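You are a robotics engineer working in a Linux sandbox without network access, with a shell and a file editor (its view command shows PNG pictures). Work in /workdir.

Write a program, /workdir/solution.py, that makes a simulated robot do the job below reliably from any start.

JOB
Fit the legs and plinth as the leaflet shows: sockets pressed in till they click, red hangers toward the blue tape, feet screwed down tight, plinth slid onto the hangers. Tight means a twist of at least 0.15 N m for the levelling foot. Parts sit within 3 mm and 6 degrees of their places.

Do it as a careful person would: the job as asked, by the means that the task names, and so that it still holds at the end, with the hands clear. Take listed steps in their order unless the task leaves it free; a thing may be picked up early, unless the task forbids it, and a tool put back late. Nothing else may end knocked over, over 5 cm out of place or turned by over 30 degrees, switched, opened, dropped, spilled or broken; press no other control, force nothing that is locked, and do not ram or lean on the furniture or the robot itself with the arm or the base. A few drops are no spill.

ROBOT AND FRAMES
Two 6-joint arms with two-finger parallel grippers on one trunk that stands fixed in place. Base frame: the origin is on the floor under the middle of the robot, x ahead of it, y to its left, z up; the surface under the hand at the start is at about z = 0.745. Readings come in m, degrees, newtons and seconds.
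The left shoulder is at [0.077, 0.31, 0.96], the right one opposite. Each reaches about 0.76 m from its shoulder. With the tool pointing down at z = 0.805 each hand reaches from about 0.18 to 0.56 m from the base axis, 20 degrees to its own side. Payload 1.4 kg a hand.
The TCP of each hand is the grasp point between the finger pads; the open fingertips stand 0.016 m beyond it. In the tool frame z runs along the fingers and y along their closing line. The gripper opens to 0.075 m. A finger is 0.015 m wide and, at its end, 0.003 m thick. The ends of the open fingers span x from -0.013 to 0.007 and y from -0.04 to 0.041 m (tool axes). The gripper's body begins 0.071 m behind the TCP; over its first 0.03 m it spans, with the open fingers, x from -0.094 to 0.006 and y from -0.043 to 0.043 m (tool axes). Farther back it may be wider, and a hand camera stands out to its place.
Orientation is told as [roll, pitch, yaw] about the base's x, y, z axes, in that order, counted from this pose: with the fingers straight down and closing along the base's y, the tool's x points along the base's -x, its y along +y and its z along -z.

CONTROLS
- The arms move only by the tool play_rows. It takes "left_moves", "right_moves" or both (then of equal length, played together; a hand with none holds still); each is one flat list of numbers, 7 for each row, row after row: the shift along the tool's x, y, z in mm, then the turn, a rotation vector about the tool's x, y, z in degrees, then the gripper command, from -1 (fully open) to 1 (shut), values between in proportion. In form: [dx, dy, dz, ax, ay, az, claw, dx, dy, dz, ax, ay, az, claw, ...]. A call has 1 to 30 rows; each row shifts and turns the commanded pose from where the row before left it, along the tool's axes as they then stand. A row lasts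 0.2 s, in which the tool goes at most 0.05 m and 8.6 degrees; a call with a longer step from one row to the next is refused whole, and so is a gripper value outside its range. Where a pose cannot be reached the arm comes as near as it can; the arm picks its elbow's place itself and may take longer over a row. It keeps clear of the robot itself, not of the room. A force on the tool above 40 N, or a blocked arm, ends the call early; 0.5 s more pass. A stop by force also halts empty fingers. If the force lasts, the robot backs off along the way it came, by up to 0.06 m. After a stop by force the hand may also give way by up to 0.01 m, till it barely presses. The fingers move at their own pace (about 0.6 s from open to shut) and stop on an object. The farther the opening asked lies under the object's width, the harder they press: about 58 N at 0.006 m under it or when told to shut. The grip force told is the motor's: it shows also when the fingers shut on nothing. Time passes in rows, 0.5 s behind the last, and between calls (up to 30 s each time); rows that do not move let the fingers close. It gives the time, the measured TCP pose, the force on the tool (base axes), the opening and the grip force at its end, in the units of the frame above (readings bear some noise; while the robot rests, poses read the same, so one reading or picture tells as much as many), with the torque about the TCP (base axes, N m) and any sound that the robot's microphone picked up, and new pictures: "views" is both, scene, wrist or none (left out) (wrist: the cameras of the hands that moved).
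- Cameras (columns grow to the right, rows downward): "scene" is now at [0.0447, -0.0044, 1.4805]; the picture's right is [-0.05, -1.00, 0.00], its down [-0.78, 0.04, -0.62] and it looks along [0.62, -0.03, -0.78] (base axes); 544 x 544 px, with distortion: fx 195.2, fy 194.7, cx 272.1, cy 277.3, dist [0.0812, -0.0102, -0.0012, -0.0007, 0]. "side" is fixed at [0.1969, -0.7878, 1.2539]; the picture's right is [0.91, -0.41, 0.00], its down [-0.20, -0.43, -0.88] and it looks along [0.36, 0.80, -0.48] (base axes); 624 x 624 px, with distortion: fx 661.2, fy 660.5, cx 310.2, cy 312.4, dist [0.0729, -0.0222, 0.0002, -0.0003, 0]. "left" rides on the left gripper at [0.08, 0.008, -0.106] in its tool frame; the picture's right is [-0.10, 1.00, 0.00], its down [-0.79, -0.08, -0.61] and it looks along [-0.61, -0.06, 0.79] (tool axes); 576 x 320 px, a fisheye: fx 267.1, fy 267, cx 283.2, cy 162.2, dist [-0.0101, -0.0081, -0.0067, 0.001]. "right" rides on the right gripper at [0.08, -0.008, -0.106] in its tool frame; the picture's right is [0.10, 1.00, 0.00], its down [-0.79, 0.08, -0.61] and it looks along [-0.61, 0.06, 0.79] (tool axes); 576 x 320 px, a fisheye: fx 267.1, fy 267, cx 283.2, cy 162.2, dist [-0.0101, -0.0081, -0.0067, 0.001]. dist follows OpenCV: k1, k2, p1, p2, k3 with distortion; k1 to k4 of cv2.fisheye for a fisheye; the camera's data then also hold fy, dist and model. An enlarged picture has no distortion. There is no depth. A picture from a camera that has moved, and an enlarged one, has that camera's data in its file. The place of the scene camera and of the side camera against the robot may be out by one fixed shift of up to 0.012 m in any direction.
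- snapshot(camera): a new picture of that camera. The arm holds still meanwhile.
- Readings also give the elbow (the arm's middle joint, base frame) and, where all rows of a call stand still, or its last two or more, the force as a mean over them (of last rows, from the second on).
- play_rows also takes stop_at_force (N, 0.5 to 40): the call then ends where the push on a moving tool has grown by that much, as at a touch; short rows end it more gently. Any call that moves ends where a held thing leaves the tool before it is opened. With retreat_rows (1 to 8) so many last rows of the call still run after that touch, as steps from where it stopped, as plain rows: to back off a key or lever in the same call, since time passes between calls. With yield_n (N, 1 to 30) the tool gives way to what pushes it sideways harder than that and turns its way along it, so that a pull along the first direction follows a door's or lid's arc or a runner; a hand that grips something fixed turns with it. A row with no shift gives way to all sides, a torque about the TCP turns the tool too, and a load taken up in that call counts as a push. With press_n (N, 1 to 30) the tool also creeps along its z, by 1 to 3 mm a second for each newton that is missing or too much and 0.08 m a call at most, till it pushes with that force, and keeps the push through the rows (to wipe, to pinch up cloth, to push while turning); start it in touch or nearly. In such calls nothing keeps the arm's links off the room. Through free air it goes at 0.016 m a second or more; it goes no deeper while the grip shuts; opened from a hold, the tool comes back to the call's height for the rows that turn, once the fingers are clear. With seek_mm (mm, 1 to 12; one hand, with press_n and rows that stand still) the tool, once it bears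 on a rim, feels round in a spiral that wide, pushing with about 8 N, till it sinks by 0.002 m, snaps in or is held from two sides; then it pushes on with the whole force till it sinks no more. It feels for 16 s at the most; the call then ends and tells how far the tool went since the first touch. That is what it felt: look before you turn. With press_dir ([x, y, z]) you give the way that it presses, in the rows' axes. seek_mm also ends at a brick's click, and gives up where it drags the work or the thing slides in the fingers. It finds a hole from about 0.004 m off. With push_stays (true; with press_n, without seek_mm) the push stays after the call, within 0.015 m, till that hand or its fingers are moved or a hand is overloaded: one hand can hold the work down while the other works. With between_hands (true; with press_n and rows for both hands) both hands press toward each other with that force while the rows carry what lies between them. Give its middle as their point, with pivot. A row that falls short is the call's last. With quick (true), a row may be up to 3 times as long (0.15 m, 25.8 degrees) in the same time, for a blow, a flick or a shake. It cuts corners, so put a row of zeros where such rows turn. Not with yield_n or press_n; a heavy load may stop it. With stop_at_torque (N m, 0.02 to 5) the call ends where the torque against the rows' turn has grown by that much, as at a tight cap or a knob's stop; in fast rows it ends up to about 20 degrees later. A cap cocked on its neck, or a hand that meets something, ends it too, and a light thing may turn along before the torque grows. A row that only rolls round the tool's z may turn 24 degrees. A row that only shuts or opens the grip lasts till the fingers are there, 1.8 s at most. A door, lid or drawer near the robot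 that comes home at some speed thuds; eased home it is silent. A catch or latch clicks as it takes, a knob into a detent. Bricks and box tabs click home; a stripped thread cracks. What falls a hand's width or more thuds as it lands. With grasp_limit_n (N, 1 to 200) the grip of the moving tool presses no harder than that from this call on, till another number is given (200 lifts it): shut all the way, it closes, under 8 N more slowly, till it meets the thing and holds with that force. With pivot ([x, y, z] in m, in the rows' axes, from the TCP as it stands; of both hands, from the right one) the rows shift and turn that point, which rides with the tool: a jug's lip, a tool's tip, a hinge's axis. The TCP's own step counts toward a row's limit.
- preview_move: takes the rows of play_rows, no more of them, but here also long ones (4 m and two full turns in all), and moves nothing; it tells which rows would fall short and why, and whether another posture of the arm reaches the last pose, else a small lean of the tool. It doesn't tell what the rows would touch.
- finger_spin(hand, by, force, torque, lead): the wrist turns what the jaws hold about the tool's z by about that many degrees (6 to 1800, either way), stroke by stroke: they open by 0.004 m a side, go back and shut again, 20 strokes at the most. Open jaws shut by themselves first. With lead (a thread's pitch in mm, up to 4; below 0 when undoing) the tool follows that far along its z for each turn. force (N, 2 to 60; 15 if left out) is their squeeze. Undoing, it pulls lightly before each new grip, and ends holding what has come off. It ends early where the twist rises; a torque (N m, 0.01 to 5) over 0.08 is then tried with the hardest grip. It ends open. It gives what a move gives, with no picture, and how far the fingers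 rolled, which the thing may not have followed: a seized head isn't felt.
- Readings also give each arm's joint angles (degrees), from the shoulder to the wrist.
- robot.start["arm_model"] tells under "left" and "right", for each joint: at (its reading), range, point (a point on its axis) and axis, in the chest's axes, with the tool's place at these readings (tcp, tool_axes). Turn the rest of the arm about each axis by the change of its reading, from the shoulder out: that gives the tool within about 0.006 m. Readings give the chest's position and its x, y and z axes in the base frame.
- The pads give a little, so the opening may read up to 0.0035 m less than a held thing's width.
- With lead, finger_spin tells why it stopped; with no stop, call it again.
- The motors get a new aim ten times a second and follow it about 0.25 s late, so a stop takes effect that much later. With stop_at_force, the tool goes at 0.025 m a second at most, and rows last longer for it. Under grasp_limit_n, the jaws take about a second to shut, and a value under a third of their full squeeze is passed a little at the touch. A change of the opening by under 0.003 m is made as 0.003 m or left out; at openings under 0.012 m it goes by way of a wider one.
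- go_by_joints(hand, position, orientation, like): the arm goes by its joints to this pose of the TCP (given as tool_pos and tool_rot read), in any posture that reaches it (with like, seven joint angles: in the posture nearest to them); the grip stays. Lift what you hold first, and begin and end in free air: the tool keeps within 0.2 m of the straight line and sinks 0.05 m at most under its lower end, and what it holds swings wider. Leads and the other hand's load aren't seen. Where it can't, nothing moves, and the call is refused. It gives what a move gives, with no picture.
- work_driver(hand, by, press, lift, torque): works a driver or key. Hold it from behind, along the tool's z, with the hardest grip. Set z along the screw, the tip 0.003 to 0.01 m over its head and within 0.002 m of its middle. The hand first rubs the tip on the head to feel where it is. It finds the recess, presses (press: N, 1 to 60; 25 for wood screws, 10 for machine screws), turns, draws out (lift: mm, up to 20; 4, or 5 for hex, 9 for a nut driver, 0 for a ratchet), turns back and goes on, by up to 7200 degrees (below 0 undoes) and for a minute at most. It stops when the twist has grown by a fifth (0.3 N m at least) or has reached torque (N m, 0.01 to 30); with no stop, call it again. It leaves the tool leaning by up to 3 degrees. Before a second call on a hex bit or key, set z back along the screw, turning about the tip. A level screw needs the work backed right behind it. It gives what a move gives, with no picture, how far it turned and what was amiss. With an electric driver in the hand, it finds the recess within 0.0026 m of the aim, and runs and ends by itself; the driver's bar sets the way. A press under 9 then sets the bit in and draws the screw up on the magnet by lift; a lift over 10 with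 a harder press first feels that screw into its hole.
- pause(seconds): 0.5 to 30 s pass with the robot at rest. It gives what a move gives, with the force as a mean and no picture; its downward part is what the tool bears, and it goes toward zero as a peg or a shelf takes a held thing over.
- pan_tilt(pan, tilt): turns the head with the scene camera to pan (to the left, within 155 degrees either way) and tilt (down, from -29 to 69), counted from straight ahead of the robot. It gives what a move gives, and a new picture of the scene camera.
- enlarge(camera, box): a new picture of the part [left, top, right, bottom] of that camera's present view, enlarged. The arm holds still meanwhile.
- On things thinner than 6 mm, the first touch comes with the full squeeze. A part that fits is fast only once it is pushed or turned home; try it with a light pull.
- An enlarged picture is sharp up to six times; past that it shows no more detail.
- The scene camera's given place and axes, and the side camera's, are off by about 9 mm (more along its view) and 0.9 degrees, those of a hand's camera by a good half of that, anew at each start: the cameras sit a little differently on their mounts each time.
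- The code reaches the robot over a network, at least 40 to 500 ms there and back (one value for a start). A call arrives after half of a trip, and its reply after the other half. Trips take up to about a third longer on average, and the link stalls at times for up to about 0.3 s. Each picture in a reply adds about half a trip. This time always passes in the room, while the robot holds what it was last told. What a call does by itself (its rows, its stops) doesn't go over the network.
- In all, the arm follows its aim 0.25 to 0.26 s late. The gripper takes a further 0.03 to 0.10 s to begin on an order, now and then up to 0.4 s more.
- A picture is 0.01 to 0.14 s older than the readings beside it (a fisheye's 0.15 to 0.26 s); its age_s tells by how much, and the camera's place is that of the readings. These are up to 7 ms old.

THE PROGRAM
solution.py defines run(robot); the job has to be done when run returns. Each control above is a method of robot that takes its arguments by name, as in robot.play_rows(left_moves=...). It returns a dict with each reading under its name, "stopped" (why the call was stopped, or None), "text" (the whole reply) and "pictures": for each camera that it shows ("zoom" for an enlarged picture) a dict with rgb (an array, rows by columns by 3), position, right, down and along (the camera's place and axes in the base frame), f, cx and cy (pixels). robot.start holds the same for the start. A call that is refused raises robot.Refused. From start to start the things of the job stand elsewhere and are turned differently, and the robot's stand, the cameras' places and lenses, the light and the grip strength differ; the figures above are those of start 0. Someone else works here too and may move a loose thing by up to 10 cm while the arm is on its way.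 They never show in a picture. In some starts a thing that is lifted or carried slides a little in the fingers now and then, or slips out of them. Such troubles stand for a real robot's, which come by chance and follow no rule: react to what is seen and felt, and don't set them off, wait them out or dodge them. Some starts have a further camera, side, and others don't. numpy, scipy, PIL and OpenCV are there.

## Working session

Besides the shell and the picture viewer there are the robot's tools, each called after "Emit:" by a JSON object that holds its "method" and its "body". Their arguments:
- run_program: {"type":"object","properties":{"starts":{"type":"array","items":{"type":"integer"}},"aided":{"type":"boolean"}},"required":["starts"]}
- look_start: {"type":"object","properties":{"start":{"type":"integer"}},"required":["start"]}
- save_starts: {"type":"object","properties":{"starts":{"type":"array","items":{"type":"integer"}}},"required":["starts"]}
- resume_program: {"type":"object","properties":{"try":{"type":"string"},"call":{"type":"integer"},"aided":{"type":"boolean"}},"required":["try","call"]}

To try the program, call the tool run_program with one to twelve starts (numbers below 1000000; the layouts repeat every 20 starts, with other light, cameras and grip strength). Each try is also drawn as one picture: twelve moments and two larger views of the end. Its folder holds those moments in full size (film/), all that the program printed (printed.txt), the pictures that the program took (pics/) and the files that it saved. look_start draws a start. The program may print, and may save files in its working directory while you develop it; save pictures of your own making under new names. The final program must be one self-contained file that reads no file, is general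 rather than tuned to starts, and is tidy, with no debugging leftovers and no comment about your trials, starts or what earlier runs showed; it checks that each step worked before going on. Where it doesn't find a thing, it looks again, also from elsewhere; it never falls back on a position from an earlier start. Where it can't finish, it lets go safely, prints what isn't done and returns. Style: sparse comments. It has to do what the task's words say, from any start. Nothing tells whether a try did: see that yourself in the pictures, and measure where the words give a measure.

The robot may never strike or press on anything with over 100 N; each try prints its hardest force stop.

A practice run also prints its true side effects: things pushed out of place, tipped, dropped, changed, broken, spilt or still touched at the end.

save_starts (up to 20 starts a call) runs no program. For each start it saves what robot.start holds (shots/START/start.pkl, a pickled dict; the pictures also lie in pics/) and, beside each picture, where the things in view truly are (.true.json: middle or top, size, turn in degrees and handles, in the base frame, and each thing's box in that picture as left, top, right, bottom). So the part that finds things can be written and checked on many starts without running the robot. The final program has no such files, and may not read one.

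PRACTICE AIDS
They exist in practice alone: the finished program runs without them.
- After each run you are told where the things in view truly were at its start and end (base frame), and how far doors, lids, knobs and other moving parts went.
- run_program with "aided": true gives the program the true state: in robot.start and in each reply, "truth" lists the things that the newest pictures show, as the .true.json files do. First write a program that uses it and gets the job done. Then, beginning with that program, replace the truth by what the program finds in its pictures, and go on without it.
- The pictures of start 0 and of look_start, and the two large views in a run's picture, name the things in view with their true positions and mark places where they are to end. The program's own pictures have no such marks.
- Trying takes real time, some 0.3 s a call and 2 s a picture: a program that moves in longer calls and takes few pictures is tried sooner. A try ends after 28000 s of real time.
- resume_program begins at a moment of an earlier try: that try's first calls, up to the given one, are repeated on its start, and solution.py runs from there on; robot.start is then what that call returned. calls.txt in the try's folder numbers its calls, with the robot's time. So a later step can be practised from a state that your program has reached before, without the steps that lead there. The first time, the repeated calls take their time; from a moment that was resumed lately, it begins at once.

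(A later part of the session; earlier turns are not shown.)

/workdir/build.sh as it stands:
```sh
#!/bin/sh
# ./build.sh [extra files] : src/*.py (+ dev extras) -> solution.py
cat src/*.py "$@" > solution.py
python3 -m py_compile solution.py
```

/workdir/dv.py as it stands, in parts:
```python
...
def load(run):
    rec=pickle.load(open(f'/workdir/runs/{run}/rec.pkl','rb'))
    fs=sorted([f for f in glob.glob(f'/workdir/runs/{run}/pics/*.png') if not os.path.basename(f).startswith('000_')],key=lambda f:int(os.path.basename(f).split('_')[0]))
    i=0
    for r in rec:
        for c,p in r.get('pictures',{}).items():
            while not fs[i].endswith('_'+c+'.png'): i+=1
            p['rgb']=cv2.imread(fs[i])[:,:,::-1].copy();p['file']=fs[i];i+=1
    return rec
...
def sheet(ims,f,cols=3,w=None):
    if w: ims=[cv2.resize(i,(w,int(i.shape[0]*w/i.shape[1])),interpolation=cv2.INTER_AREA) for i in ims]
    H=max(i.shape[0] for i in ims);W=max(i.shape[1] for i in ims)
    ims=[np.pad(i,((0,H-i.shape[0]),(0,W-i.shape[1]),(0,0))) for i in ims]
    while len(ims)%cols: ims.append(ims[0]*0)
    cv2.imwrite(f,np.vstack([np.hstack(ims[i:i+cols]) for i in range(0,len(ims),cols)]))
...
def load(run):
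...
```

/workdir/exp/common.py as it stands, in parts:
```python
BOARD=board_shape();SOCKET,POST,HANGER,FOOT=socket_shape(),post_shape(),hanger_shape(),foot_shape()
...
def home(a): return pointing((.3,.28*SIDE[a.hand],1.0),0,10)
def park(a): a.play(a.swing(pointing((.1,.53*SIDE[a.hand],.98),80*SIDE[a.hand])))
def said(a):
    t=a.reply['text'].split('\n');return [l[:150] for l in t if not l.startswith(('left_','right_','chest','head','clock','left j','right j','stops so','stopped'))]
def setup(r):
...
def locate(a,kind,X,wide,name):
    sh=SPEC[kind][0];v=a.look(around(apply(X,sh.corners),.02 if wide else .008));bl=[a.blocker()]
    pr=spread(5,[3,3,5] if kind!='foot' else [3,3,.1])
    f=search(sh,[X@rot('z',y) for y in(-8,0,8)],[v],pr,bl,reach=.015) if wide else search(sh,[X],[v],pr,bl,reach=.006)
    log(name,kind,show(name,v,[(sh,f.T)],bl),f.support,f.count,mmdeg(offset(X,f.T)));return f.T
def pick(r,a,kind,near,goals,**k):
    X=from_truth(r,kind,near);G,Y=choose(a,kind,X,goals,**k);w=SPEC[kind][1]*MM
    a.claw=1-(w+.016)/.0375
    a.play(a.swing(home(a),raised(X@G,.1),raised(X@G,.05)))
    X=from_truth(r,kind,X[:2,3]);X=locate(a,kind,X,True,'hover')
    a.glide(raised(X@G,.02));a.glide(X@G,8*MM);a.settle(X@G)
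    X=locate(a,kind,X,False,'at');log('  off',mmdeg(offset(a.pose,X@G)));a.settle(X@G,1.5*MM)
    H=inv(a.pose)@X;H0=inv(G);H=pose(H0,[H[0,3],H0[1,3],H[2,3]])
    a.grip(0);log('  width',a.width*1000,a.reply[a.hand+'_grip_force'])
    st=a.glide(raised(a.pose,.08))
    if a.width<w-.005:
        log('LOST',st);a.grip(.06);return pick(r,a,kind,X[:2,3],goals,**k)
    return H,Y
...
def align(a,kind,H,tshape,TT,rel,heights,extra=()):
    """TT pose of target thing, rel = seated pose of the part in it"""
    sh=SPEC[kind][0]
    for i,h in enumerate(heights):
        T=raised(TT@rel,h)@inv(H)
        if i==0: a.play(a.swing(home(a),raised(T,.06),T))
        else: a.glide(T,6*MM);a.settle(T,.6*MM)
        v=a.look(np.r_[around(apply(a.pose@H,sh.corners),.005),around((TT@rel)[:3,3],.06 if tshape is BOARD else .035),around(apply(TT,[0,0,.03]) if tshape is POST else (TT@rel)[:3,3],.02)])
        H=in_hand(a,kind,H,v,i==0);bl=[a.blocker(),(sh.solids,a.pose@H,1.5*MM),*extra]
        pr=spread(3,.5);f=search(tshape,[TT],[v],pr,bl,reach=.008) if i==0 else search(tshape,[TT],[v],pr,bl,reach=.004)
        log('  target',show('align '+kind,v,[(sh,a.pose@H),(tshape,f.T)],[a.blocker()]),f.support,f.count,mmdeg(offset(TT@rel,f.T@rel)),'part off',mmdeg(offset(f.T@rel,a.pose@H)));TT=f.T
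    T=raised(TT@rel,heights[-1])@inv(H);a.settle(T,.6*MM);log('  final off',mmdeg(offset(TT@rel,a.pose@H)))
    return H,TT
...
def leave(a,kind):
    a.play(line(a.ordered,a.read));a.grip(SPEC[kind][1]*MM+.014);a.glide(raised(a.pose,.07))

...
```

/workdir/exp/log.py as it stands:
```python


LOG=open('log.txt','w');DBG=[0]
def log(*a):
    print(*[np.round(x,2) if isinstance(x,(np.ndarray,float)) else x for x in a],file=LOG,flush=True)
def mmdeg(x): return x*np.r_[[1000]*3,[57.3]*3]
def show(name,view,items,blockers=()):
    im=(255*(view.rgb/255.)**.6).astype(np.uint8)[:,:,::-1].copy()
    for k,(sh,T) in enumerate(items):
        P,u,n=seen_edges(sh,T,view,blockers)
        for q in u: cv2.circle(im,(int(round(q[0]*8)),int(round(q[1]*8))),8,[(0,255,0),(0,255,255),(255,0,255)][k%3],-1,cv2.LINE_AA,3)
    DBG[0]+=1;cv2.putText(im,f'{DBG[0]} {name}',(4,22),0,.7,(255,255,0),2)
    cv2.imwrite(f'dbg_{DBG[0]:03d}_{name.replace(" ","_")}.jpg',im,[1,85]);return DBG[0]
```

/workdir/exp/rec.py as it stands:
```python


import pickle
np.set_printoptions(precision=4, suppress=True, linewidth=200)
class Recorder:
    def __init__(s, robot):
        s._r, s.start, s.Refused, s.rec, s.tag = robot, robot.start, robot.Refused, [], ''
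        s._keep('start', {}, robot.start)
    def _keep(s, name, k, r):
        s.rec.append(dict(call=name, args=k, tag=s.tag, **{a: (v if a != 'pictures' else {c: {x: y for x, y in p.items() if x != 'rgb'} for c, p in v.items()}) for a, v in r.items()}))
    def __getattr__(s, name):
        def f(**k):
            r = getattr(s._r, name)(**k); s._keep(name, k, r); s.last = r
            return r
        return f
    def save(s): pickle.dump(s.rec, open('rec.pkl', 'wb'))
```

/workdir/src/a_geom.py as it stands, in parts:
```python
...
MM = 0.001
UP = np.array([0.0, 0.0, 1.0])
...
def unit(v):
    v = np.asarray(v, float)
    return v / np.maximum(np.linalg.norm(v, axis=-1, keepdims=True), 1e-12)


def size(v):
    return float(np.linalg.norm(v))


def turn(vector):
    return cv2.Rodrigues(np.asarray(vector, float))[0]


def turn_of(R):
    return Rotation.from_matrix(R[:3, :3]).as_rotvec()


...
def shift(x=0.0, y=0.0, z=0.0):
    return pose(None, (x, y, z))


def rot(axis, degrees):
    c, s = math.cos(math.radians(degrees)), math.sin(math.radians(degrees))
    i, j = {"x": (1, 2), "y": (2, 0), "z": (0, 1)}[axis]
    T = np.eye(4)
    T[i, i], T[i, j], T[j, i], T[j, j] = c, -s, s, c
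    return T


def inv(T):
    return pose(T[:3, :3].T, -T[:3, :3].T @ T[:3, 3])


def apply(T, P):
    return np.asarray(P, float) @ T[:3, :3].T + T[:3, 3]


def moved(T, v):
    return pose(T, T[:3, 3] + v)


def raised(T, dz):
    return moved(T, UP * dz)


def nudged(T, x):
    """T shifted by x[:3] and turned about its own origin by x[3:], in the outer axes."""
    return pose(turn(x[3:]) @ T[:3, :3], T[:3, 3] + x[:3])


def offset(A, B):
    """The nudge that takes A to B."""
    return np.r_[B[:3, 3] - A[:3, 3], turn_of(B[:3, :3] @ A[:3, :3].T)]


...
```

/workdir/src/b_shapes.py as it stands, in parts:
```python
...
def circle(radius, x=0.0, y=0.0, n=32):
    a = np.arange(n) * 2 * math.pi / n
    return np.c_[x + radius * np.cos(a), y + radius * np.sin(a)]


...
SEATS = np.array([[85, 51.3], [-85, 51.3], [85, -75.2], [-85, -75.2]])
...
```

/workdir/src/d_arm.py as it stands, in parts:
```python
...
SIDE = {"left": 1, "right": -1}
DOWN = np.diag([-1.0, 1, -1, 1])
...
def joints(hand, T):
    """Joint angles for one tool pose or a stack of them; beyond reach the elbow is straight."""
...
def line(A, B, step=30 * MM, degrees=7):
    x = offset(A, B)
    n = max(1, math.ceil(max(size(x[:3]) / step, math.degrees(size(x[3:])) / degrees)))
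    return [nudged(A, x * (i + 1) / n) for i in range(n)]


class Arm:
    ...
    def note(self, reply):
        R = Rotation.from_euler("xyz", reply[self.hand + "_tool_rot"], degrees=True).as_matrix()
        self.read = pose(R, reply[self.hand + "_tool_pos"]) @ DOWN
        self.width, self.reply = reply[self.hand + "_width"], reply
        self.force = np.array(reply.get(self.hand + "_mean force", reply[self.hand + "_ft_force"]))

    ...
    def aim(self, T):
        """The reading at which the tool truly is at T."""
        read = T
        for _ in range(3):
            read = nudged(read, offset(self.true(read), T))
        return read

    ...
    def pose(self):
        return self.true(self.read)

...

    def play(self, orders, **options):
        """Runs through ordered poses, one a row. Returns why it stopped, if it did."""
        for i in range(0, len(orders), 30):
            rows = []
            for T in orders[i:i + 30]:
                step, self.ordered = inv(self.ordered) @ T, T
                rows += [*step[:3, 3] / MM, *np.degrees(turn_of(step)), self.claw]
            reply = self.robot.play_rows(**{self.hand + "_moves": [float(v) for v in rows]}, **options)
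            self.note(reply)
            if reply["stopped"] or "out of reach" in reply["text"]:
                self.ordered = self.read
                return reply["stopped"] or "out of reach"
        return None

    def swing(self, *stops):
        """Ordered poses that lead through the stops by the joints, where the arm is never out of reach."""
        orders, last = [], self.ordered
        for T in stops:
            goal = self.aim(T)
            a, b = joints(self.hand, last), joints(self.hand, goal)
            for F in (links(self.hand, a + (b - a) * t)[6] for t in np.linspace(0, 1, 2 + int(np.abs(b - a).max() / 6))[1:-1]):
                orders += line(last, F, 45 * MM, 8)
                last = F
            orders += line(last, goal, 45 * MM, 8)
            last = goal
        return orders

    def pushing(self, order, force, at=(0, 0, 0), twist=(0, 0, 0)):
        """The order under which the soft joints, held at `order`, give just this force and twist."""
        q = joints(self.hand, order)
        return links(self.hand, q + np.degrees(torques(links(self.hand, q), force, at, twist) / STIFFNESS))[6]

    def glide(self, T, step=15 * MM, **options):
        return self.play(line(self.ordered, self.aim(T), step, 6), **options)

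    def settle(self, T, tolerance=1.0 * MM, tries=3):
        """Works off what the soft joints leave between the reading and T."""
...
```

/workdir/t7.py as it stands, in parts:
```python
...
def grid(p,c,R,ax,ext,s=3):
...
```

View /tmp/a.png

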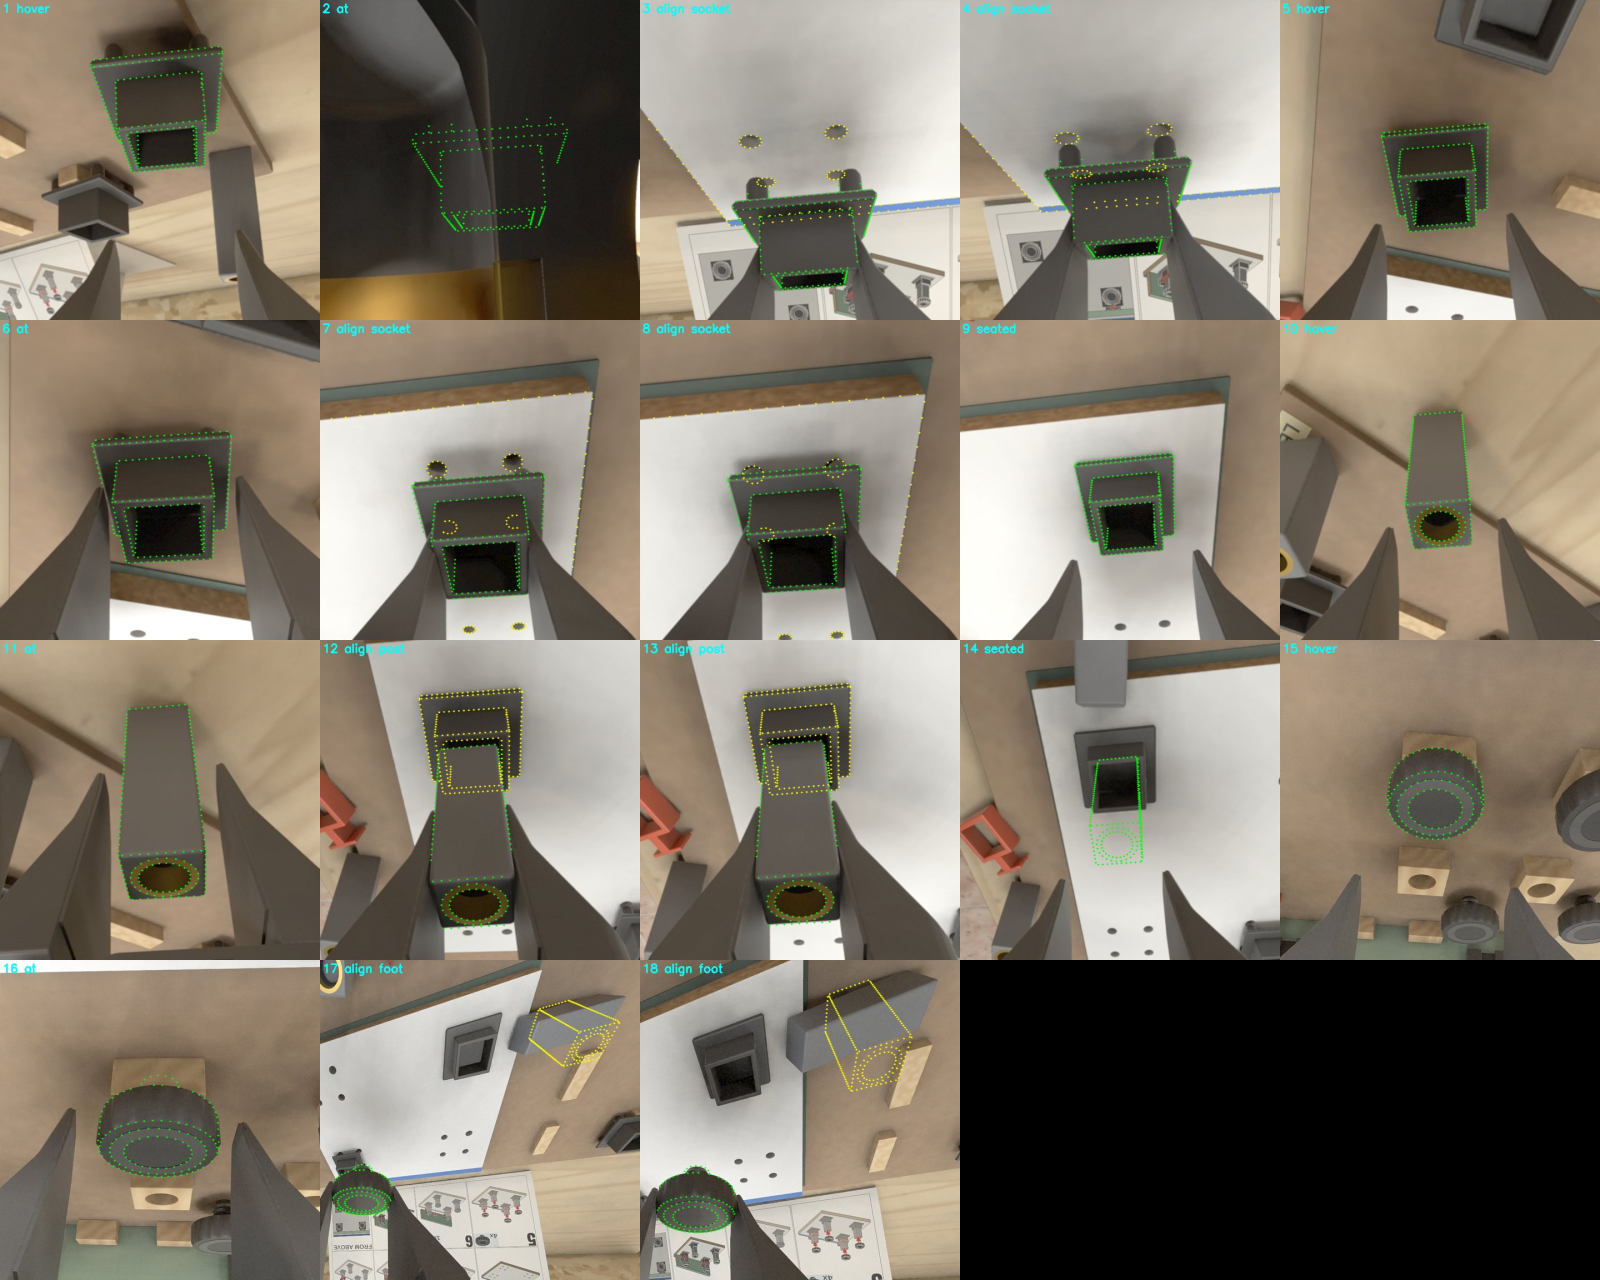

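View /workdir/start0/pics/000_side.png

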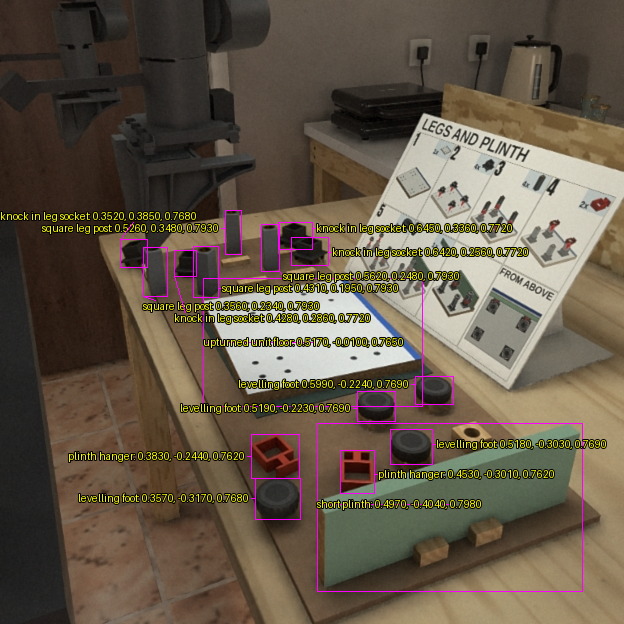

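```bash
cd /workdir; for s in 10 13 17; do echo == $s; awk '/choose socket/{n++} n>=2' runs/012_start$s/log.txt | grep -E "final|down|  F |seated|^\(" | sed -E 's/lag \[[^]]*\]//; s/ +/ /g' | cut -c1-150 | head -24; done; echo; grep -E "final|step" runs/010_start18/log.txt | sed -E 's/ +/ /g' | cut -c1-150 | head -30
```

```text
== 10
 final off [-0.61 2.05 12.47 0.42 0.19 -0.2 ]
 down [-1.02 1.91 11.37 0.33 -0.01 -0.17] 
 F 5 off [-1.43 2.06 8.99 0.44 -0.21 -0.24] F [-1.83 1.05 3.57] 
 F 10 off [-1.72 2.36 6.89 0.44 -0.21 -0.24] F [-0.06 -0.9 6.64] 
 F 14 off [-1.9 2.76 4.29 0.43 -0.01 -0.27] F [-0.33 0.44 9.72] ['heard: snap']
 F 18 off [-2.19 2.8 3.78 0.52 0.2 -0.3 ] F [ 1.47 -1.27 13.3 ] 
 F 22 off [-3.08 2.86 3.38 0.42 0.19 -0.3 ] F [ 1.68 -0.53 17.18] 
 F 26 off [-4.53 3.95 1.46 0.59 0.79 -0.29] F [ 0.44 0.42 20.41] 
 F 30 off [-6.46 5.62 -2.65 0.95 1.61 -0.2 ] F [ 0.77 -0.35 22.23] 
 F 34 off [-6.65 5.81 -3.15 1.14 1.82 -0.23] F [-0.5 0.73 25.56] 
 F 0 off [-0.99 1.59 5.16 -0.18 0.16 -0.1 ] F [ 2.05 -0.76 -3.87] 
seated socket 9 0.97 237 [ 1.76 0.69 -0.68 0.62 -0.67 0.44]
([0.382, 0.071, 0.782], -89.0, 0)
 final off [ 0.15 -0.16 26.71 0.04 0.08 -0.12]
 down [ 0.56 -0.53 23.83 -0.24 -0.34 0.14] 
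 F 5 off [ 0.68 -0.01 23.04 -0.44 -0.55 0.37] F [-2.21 1.91 3.34] 
 F 15 off [-0.43 -1.1 22.05 -0.54 -0.55 0.17] F [-2.77 2.35 11.58] 
 F 25 off [-3.98 1.46 15.69 0.02 0.37 0.24] F [-2.04 2.52 19.55] 
 F 0 off [ 1.67 -0.51 23.55 -0.43 -0.65 0.38] F [-1.38 1.16 -1.5 ] 
seated post 14 0.35 158 [-0.35 -5.28 -2.83 0.85 -0.31 -0.07]
([0.405, 0.169, 0.767], -175.0, 90)
 final off [ -2.88 -81.17 66.05 2.81 1.94 4.54]
 down [ -2.8 -74.58 50.9 3.1 1.25 4.05] ['right hand out of reach, approached as far as the arm can: row 3 (row 3: joint 4 at its end (1 is at the sho
== 13
 final off [-5.17 0.78 15.07 0.38 1.11 0.32]
 down [-4.91 0.71 13.64 0.07 1.18 0.58] 
 F 5 off [-5.21 1.26 12.66 0.17 1.19 0.58] F [ 0.45 -0.03 3.6 ] 
 F 10 off [-7.32 2.38 8.26 0.55 1.64 0.56] F [ 1.34 -1.12 6.56] 
 F 14 off [-7.66 2.88 7.3 0.75 1.74 0.51] F [ 0.19 -0.77 9.18] 
 F 18 off [-10.34 3.9 5.61 1.12 2.38 0.51] F [ 0.8 -1.49 12.18] 
 F 22 off [-14.21 2.77 14.13 0.47 3.14 0.92] F [ 7.94 -5.34 -23.11] stopped in row 2 (left hand): the force on the tool passed its limit at 42 N (the 
seated socket 9 0.58 238 [-5.35 -2.47 -4.61 -0.57 -0.33 -0.38]
([0.417, 0.159, 0.777], 3.0, 11)
 final off [ 4.15 -0.61 27.37 -0.49 -0.89 0.4 ]
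 down [ 5.03 -1.93 25.6 -0.39 -1.06 -0.08] 
 F 5 off [ 4.96 -1.77 24.85 -0.1 -0.85 -0.13] F [-2.29 0.94 2.51] 
 F 15 off [ 1.9 1.85 18.51 0.65 -0.32 -0.28] F [-2.65 -0.4 10.9 ] 
 F 25 off [ 1.4 0.49 27.91 0.37 -0.53 -0.33] F [ -1.33 -0.14 -17.82] stopped in row 5 (left hand): the force on the tool passed its limit at 43 N (the
seated post 14 0.49 158 [-0.98 0.82 -8.7 0.64 1.27 -0.31]
([0.351, 0.186, 0.793], 178.0, 0)
 final off [ 5.45 -80.29 49.69 1.11 2.54 3.47]
 down [ 4.56 -74.71 35.05 1.47 1.99 3. ] ['right hand out of reach, approached as far as the arm can: row 3 (row 3: joint 4 at its end (1 is at the sh
== 17
 final off [-0.1 -0.56 13.96 0.13 0.01 -0.31]
 down [ 1.96 -0.5 7.5 0.02 -0.28 0.03] 
 F 5 off [ 1.03 -0.29 7.32 -0.18 -0.47 0.06] F [0.53 0.36 2.33] 
 F 10 off [ 0.6 -0.39 7.02 -0.18 -0.37 0.14] F [0.74 0.45 5.89] 
 F 14 off [ 0.3 0. 6.81 -0.18 -0.37 0.14] F [ 0.09 -0.1 9.41] 
 F 18 off [-0. 0.16 6.42 -0.28 -0.38 0.04] F [ 0.81 -0.58 12.94] 
 F 22 off [-2.32 1.03 4.62 -0.27 -0.08 0.1 ] F [ 0.51 -0.1 16.59] 
 F 26 off [-2.97 0.87 3.54 -0.37 0.31 0.13] F [ 1.71 0.28 19.96] 
 F 30 off [-4.72 1.48 0.53 -0.27 0.7 0.07] F [ 2.07 0.19 22.88] 
 F 34 off [-5.34 1.28 0.06 -0.47 1. 0.12] F [ 1.78 0.54 25.22] 
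 F 0 off [ 1.68 -1.04 7.38 -0.77 -0.56 0.27] F [-0.54 1.75 -3.67] 
seated socket 9 0.97 248 [-3.05 2.43 6.55 0.51 0.58 -0.65]
([0.389, 0.146, 0.792], 90.0, 0)
 final off [-0.04 -0.93 28.61 0.06 -0.1 -0.2 ]
 down [ 2.52 -0.29 24.96 -0.56 -1.35 0.57] 
 F 5 off [ 1.52 -0.79 24.07 -0.66 -1.24 0.65] F [-1.58 0.56 2.86] 
 F 15 off [-0.92 -1. 22.3 -0.95 -0.74 0.78] F [-1.88 1.38 11.5 ] 
 F 25 off [-4.48 -0.44 17.65 -1.13 0.34 0.92] F [-0.98 1.9 18.93] 
 F 0 off [ 2.04 -1.47 24.8 -0.95 -1.14 0.84] F [-3.98 0.92 -2.94] 
seated post 14 0.52 198 [ 3.9 -0.46 3.25 -1.37 0.1 2.28]
([0.361, 0.229, 0.768], -149.0, 89)
 final off [-16.21 -85.32 67.94 3.78 -0.2 0.8 ]
 down [-16.38 -83.47 55.37 3.79 -0.21 0.81] ['right hand out of reach, approached as far as the arm can: row 2 (row 2: joint 4 at its end (1 is at the

 final off [ 0.05 0.27 13.8 0.23 -0.02 0.11]
 step 3 off [ 0.19 -0.25 13.71 0.17 -0.13 0.14] lag [-1.19 -0.89 -0.58] F [ 1.46 -3.16 1.2 ] 
 step 3 off [ 0.53 -0.81 12.01 0.03 -0.23 0.09] lag [-1.49 -0.39 -1.88] F [ 4.27 -6.63 0.94] 
 step 3 off [ 0.44 -0.81 9.63 0.03 -0.23 0.09] lag [-1.39 -0.39 -2.48] F [ 1.79 -3.74 1.21] 
 step 3 off [ 1.31 -1.46 9.13 -0.1 -0.43 0.04] lag [-2.19 0.21 -4.98] F [ 2.6 -4.08 2.09] 
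 step 3 off [ 2.03 -0.33 8.58 0.19 -0.73 0.33] lag [-2.79 -0.79 -7.38] F [ 1.07 -2.53 3.32] 
 step 2 off [ 2.56 -0.45 7.88 0.19 -0.82 0.13] lag [-3.29 -0.69 -8.68] F [ 3.34 -6.01 2.62] 
 step 2 off [ 2.66 -0.35 7.68 0.19 -0.82 0.13] lag [ -3.39 -0.79 -10.48] F [ 1.85 -3.98 3.35] 
 step 2 off [ 2.56 -0.45 7.08 0.19 -0.82 0.13] lag [ -3.29 -0.69 -11.88] F [ 1.66 -3.97 3.99] 
 step 2 off [ 2.5 -0.61 6.6 0.26 -0.92 0.2 ] lag [ -3.19 -0.49 -13.38] F [-0.34 -1.76 4.85] 
 step 2 off [ 2.64 -0.49 6.22 0.33 -1.02 0.17] lag [ -3.29 -0.59 -14.98] F [ 1.71 -3.95 4.78] 
 step 2 off [ 2.94 -0.16 6.02 0.4 -1.02 0.25] lag [ -3.59 -0.89 -16.78] F [ 1.05 -3.81 5.84] 
 step 2 off [ 2.81 0.15 5.14 0.41 -1.22 0.24] lag [ -3.39 -1.19 -17.88] F [ 0.76 -4.41 6.29] 
 step 2 off [ 2.91 0.15 4.84 0.41 -1.22 0.24] lag [ -3.49 -1.19 -19.58] F [ 1.05 -3.87 7.02] 
 step 2 off [ 2.91 0.15 4.74 0.41 -1.22 0.24] lag [ -3.49 -1.19 -21.48] F [ 0.55 -3.42 6.91] 
 step 2 off [ 3.25 0.15 4.25 0.41 -1.32 0.24] lag [ -3.79 -1.19 -22.98] F [-0.41 -3.33 7.73] 
 step 2 off [ 3.39 0.28 4.07 0.48 -1.42 0.32] lag [ -3.89 -1.29 -24.78] F [-0.71 -2.96 7.81] 
 step 2 off [ 3.7 0.37 3.6 0.7 -1.71 0.33] lag [ -4.09 -1.29 -26.28] F [-2.41 -1.51 8.54] 
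 step 2 off [ 2.66 -1.02 3.62 0.76 -1.81 0.2 ] lag [ -2.99 0.11 -28.28] F [-1.95 -1.11 8.72] 
 step 2 off [ 3.68 0.32 3.13 0.83 -1.91 0.28] lag [ -3.99 -1.19 -29.78] F [-2.89 -0.55 9.73] 
 step 2 off [ 3.92 0.47 2.95 0.97 -2. 0.32] lag [ -4.19 -1.29 -31.58] F [-3.28 0.13 10.3 ] 
 final off [-1.1 -1.22 26.61 0.05 -0.05 -0.26]
 step 3 off [-0.42 -0.1 24.62 0.05 -0.15 -0.16] lag [ 0.26 -0.27 -0.82] F [-0.2 -0.76 0.51] 
 step 3 off [-0.32 0.22 22.14 0.05 -0.15 -0.06] lag [ 0.16 -0.57 -1.32] F [-0.86 0.75 0.11] 
 step 3 off [-0.32 0.1 18.86 0.11 -0.15 -0.08] lag [ 0.16 -0.37 -1.02] F [-2.66 2.92 0.11] 
 step 3 off [-0.23 0.3 16.06 0.11 -0.15 -0.08] lag [ 0.06 -0.57 -1.22] F [-2.88 3.54 0. ] 
 step 3 off [-0.22 0.14 14.28 0.05 -0.25 -0.06] lag [ 0.16 -0.47 -2.42] F [-1.12 1.14 -0.01] 
 step 3 off [-0.12 0.15 9.71 0.24 -0.15 -0.04] lag [-0.04 -0.27 -0.82] F [-1.54 0.8 0.52] 
 step 3 off [ 0.17 0.05 7.02 0.24 -0.15 -0.04] lag [-0.34 -0.17 -1.12] F [-0.9 0.58 0.69] 
 step 3 off [ 0.58 0.16 5.74 0.24 -0.25 -0.04] lag [-0.64 -0.27 -2.82] F [-1.39 0.89 2. ] 
```

```bash
cd /workdir; cat > t15.py <<'E'
from dv import *
import matplotlib; matplotlib.use('Agg'); import matplotlib.pyplot as plt
fig,ax=plt.subplots(4,6,figsize=(18,11))
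for k,run in enumerate(['012_start10','012_start17','012_start18','011_start18']):
    rec=pickle.load(open(f'runs/{run}/rec.pkl','rb'));h='left'
    rd=lambda r:pose(Rotation.from_euler('xyz',r[h+'_tool_rot'],degrees=True).as_matrix(),r[h+'_tool_pos'])@DOWN
    O=rd(rec[0]);prev=joints(h,O);D=[];bad=False
    for r in rec[1:]:
        if r['call']!='play_rows' or h+'_moves' not in r['args']: continue
        for row in np.reshape(r['args'][h+'_moves'],(-1,7)): O=O@pose(turn(np.radians(row[3:6])),row[:3]*MM)
        if r['stopped'] or 'out of reach' in r['text'] or 'press_n' in r['args']: bad=True
        if bad: break
        q=joints(h,rd(r));o=joints(h,O)
        D.append(np.r_[o-q,q-prev,r[h+'_grip_force']]);prev=q
    D=np.array(D)
    for j in range(6):
        ax[k,j].scatter(np.arcsinh(D[:,6+j]*5),D[:,j],c=np.arange(len(D)),s=14);ax[k,j].set_ylim(-1.5,1.5);ax[k,j].grid();ax[k,j].set_title(f'{run} j{j+1}',fontsize=9)
plt.tight_layout();plt.savefig('/tmp/a.png',dpi=70)
E
python3 t15.py
```

```text
Traceback (most recent call last):
  File "/workdir/t15.py", line 2, in <module>
    import matplotlib; matplotlib.use('Agg'); import matplotlib.pyplot as plt
    ^^^^^^^^^^^^^^^^^
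ModuleNotFoundError: No module named 'matplotlib'
```

```bash
cd /workdir; cat > plot.py <<'E'
import cv2,numpy as np
def panel(series,xl,yl,title='',w=260,h=200,lines=False):
    im=np.full((h,w,3),255,np.uint8);X=lambda x:int((x-xl[0])/(xl[1]-xl[0])*(w-1));Y=lambda y:int((yl[1]-y)/(yl[1]-yl[0])*(h-1))
    for t in np.linspace(*yl,7): cv2.line(im,(0,Y(t)),(w,Y(t)),(225,225,225));cv2.putText(im,f'{t:.3g}',(0,min(h-2,max(9,Y(t)))),0,.3,(90,90,90))
    for t in np.linspace(*xl,5): cv2.line(im,(X(t),0),(X(t),h),(225,225,225))
    for k,(x,y) in enumerate(series):
        c=[(200,0,0),(0,0,220),(0,150,0),(150,0,150)][k%4];p=[(X(a),Y(b)) for a,b in zip(x,y) if np.isfinite(a+b)]
        for q in p: cv2.circle(im,q,2,c,-1)
        if lines: [cv2.line(im,a,b,c) for a,b in zip(p,p[1:])]
    cv2.putText(im,title,(40,12),0,.4,(0,0,0));cv2.rectangle(im,(0,0),(w-1,h-1),(0,0,0));return im
E
cat > t15.py <<'E'
from dv import *
from plot import panel
ims=[]
for k,run in enumerate(['012_start10','012_start17','012_start18','011_start18']):
    rec=pickle.load(open(f'runs/{run}/rec.pkl','rb'));h='left'
    rd=lambda r:pose(Rotation.from_euler('xyz',r[h+'_tool_rot'],degrees=True).as_matrix(),r[h+'_tool_pos'])@DOWN
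    O=rd(rec[0]);prev=joints(h,O);D=[];bad=False
    for r in rec[1:]:
        if r['call']!='play_rows' or h+'_moves' not in r['args']: continue
        for row in np.reshape(r['args'][h+'_moves'],(-1,7)): O=O@pose(turn(np.radians(row[3:6])),row[:3]*MM)
        if r['stopped'] or 'out of reach' in r['text'] or 'press_n' in r['args']: bad=True
        if bad: break
        q=joints(h,rd(r));o=joints(h,O)
        D.append(np.r_[o-q,q-prev,r[h+'_grip_force']]);prev=q
    D=np.array(D);m=D[:,12]>10
    for j in range(6): ims.append(panel([(np.arcsinh(D[s,6+j]*5),D[s,j]) for s in(~m,m)],(-7,7),(-1.5,1.5),f'{run} j{j+1}'))
sheet(ims,'/tmp/a.png',6)
E
python3 t15.py
```

```text
(no output)
```

View /tmp/a.png

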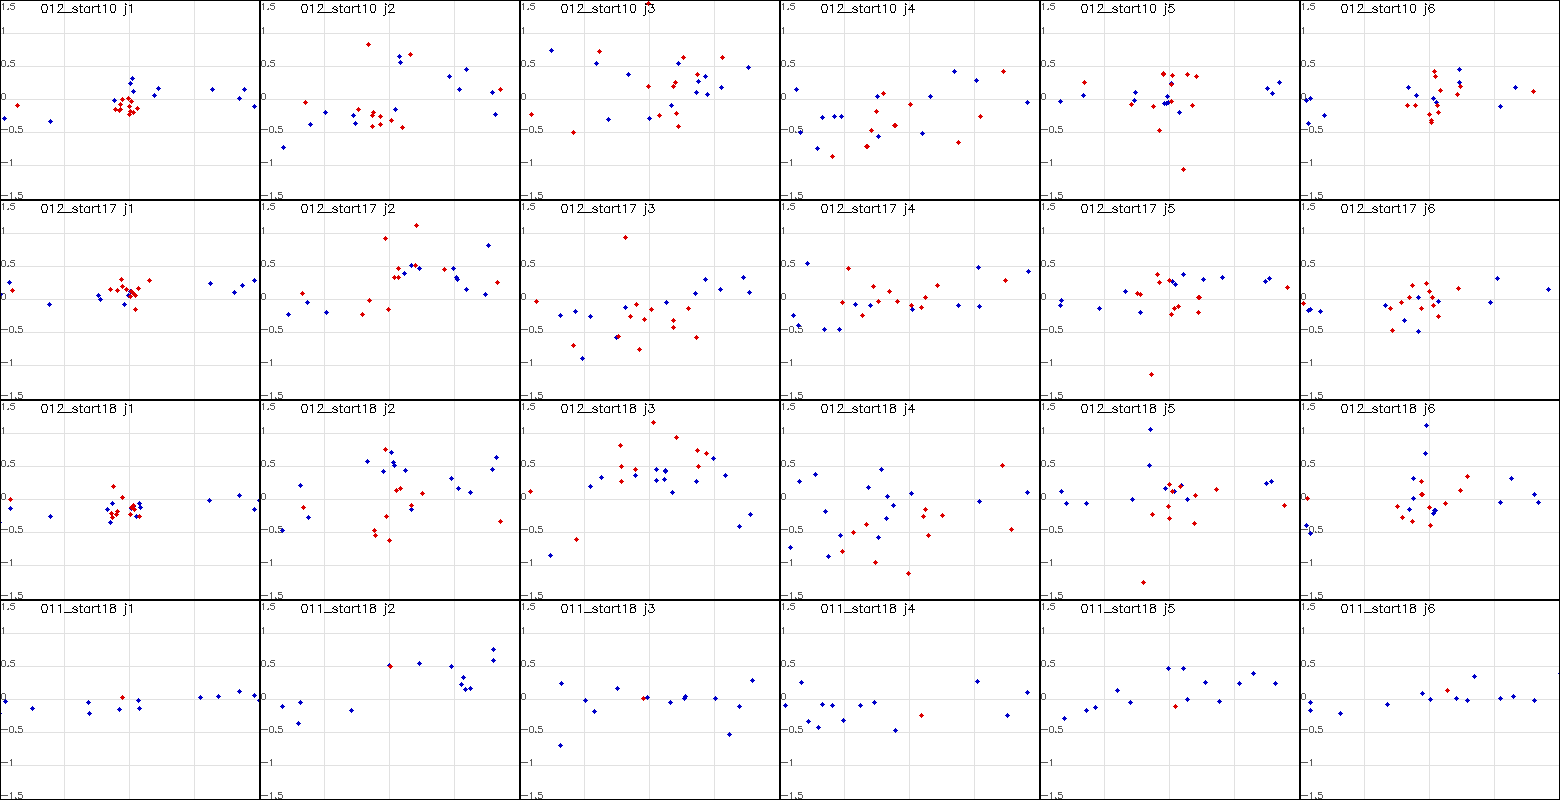

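```bash
cd /workdir; python3 - <<'E'
import re
s=open('src/d_arm.py').read()
old=s[s.index('    def play(self'):s.index('    def swing(')]
new='''    def play(self, orders, **options):
        """Runs through ordered poses, one a row. Returns why it stopped, if it did."""
        orders = [T for A, B in zip([self.ordered] + orders, orders) for T in line(A, B, 48 * MM, 8.4)]
        for i in range(0, len(orders), 30):
            rows = []
            for T in orders[i:i + 30]:
                step, self.ordered = inv(self.ordered) @ T, T
                rows += [*step[:3, 3] / MM, *np.degrees(turn_of(step)), self.claw]
            reply = self.robot.play_rows(**{self.hand + "_moves": [float(v) for v in rows]}, **options)
            self.note(reply)
            if reply["stopped"] or "out of reach" in reply["text"]:
                self.ordered = self.read
                return reply["stopped"] or "out of reach"
        return None

'''
open('src/d_arm.py','w').write(s.replace(old,new))
E
cat > exp/e9.py <<'E'

def nearest(r,a,kind,goals,**k):
    best=None
    for t in r.snapshot(camera='scene')['truth']:
        if kind in t['name'] and t['tilt']<4 and t['centre'][2]<{'socket':.776,'post':.795,'foot':.772,'hanger':.765}[kind] and t['centre'][1]*SIDE[a.hand]>.1:
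            d=abs(size(np.array(t['centre'][:2])-[.06,.3*SIDE[a.hand]])-.38)
            if best is None or d<best[0]: best=(d,t['centre'][:2])
    return pick(r,a,kind,best[1],goals,**k)
def tr(r,kind,near):
    t=min([t for t in r.snapshot(camera='scene')['truth'] if kind in t['name']],key=lambda t:size(np.array(t['centre'][:2])-near[:2]))
    return t['centre'],t['yaw'],t['tilt']
def run(robot):
    r=Recorder(robot)
    try: go(r)
    except Exception:
        import traceback;log(traceback.format_exc())
    finally: r.save()
def trial(a,kind,H,Y,rim,how,e,F):
    """Y seated pose; rim height of first contact; e deliberate offset"""
    Y=moved(Y,[e[0]*MM,e[1]*MM,0]);Hi=inv(H);half={'socket':17,'post':13}[kind]*MM;low={'socket':-10,'post':0}[kind]*MM
    z=lambda: round(offset(Y,a.pose@H)[2]/MM-rim/MM,1)
    if how=='corner':
        sx,sy=np.sign(Y[:3,:2].T@[1,.01,0]+Y[:3,:2].T@[0,-.5,0]);d=unit([sx,sy,0]);c=np.array([half*sx,half*sy,low]);ax=np.cross(UP,d);D=Y[:3,:3]@d
        P=lambda th,e,h: Y@pose(None,c+[e*sx*MM,e*sy*MM,rim+h*MM])@pose(turn(ax*math.radians(th)))@pose(None,-c)@Hi
        at=apply(H,c);th,e0=(10,-4.5) if kind=='post' else (7,-1.5)
    else:
        P=lambda th,e,h: raised(Y,rim+h*MM)@Hi;at=apply(H,[0,0,low]);th=e0=0
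    a.glide(P(th,e0,10),8*MM);a.glide(P(th,e0,4),4*MM);a.settle(P(th,e0,4),.7*MM)
    bias=offset(a.aim(P(th,e0,4)),a.ordered)*.5;O=lambda T,f: a.pushing(nudged(a.aim(T),bias),f,at)
    zs=[];note=''
    if how=='corner':
        rows=[O(P(th,e0,h),-UP*f) for h,f in((2,0),(0,.5),(-1.5,1.5),(-2,2.5),(-2,2.5))]
        rows+=[O(P(th,e0*(1-t),-2),-UP*2.5+D*2.5*t) for t in(.25,.5,.75,1,1,1)]
        st=a.play(rows);zs.append(z())
        rows=[O(P(t,0,-2),-UP*F+D*2.5) for t in np.linspace(th,-1,10)]
        rows+=[O(P(0,0,-2-i*.4)@H@rot('z',1.2*math.sin(i*1.3))@Hi,-UP*F+D*2.5*(1-i/14)) for i in range(15)]
        st=a.play(rows);zs.append(z())
    else:
        st=a.play([O(P(0,0,h),-UP*f) for h,f in((2,0),(0,.5),(-1,F/2),(-1,F),(-1,F))]);zs.append(z())
        if zs[-1]<-6.5 and kind=='post': note='direct'
        elif how=='seek':
            start=a.ordered
            st=a.play([a.ordered]*3,press_n=F+2,seek_mm=5,press_dir=(a.ordered[:3,:3].T@-UP).tolist());zs.append(z());note=said(a);a.ordered=a.read
        elif how=='spiral':
            n=60;rows=[]
            for i in range(n):
                rad=7*MM*min(1,(i+6)/n*1.3,(n-1-i)/8);w=i*2*math.pi/7
                rows.append(O(moved(P(0,0,-1),[rad*math.cos(w),rad*math.sin(w),0]),-UP*F))
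            a.play(rows[:30]);zs.append(z());st=a.play(rows[30:]);zs.append(z())
        elif how=='rock':
            n=60;rows=[]
            for i in range(n):
                k=min(1,(i+2)/6,(n-1-i)/12);w=i*2*math.pi/10;d=np.array([math.cos(w),math.sin(w),0]);c=np.array([0,0,low])
                T=raised(Y,rim-MM)@pose(None,c)@pose(turn(np.cross(UP,d)*math.radians(4*k)))@pose(None,-c)@Hi
                rows.append(O(T,-UP*F+Y[:3,:3]@d*1.5*k))
            a.play(rows[:30]);zs.append(z());st=a.play(rows[30:]);zs.append(z())
    log('TRIAL',kind,how,e,'z',*zs,'xy',mmdeg(offset(Y,a.pose@H))[:2]+e,st or '',note or '',said(a) if how!='seek' and said(a) else '')
    return a.reply['text']
def back(a,H,Y,rim):
    T=a.pose;a.play(line(a.ordered,a.read)+line(a.read,a.aim(raised(T,.012)),4*MM)+line(a.aim(raised(T,.012)),a.aim(raised(Y,rim+.012)@inv(H)),5*MM))
def go(r):
    arms,B=setup(r);L=arms['left'];rng=np.random.default_rng(int(r.start['pictures']['scene']['f']*100))
    sym=lambda T:[T@rot('z',y) for y in range(0,360,90)]
    ofs=lambda m: (lambda w: np.round([m*math.cos(w),m*math.sin(w)],1))(rng.uniform(0,7))
    H,Y=nearest(r,L,'socket',sym(B@shift(*SEATS[3]*MM)),leans=range(10,30,5));rel=inv(B)@Y
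    done=False
    for m in(0,2,3):
        for how in('spiral','corner','rock'):
            H,B=align(L,'socket',H,BOARD,B,rel,[.022]) if how!='spiral' else align(L,'socket',H,BOARD,B,rel,[.035,.022])
            done='snap' in trial(L,'socket',H,B@rel,.010,how,ofs(m),4)
            if done: break
            back(L,H,B@rel,.010)
        if done: break
    for k in range(4):
        if done: break
        H,B=align(L,'socket',H,BOARD,B,rel,[.022])
        t=trial(L,'socket',H,B@rel,.010,'seek',ofs(2),6)
        done='snap' in t
        if not done:
            base=L.read;L.play(line(L.ordered,base));L.play([L.pushing(base,-UP*f,H[:3,3]) for f in np.linspace(4,32,14)]+[L.pushing(base,-UP*32,H[:3,3])]*2)
            done='snap' in L.reply['text'];log('pushed',said(L),mmdeg(offset(B@rel,L.pose@H)));L.play([L.pushing(base,-UP*f,H[:3,3]) for f in np.linspace(32,0,8)])
        if not done: back(L,H,B@rel,.010)
    leave(L,'socket');S=locate(L,'socket',B@rel,False,'seated');log(tr(r,'socket',S[:3,3]),tr(r,'floor',B[:3,3]))
    H,Y=nearest(r,L,'post',sym(S@shift(z=.004)),leans=range(10,30,5));rel=inv(S)@Y
    for m in(0,0,2,2,3):
        for how in('spiral','corner','rock','seek'):
            H,S=align(L,'post',H,SOCKET,S,rel,[.032])
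            trial(L,'post',H,S@rel,.0218,how,ofs(m),3.5);back(L,H,S@rel,.0218)
    log(tr(r,'floor',B[:3,3]))
    H,S=align(L,'post',H,SOCKET,S,rel,[.032]);trial(L,'post',H,S@rel,.0218,'corner',ofs(0),3.5)
    leave(L,'post');locate(L,'post',S@rel,False,'seated');L.play(L.swing(home(L)));park(L);log(tr(r,'post',S[:3,3]))
E
python3 - <<'E'
s=open('/workdir/exp/common.py').read()
s=s.replace("        if i==0: a.play(a.swing(home(a),raised(T,.06),T))\n","        if i==0 and size(offset(a.pose,T)[:3])>.04: a.play(a.swing(home(a),raised(T,.06),T))\n")
open('/workdir/exp/common.py','w').write(s)
E
./build.sh exp/rec.py exp/log.py exp/common.py exp/e9.py
```

```text
(no output)
```

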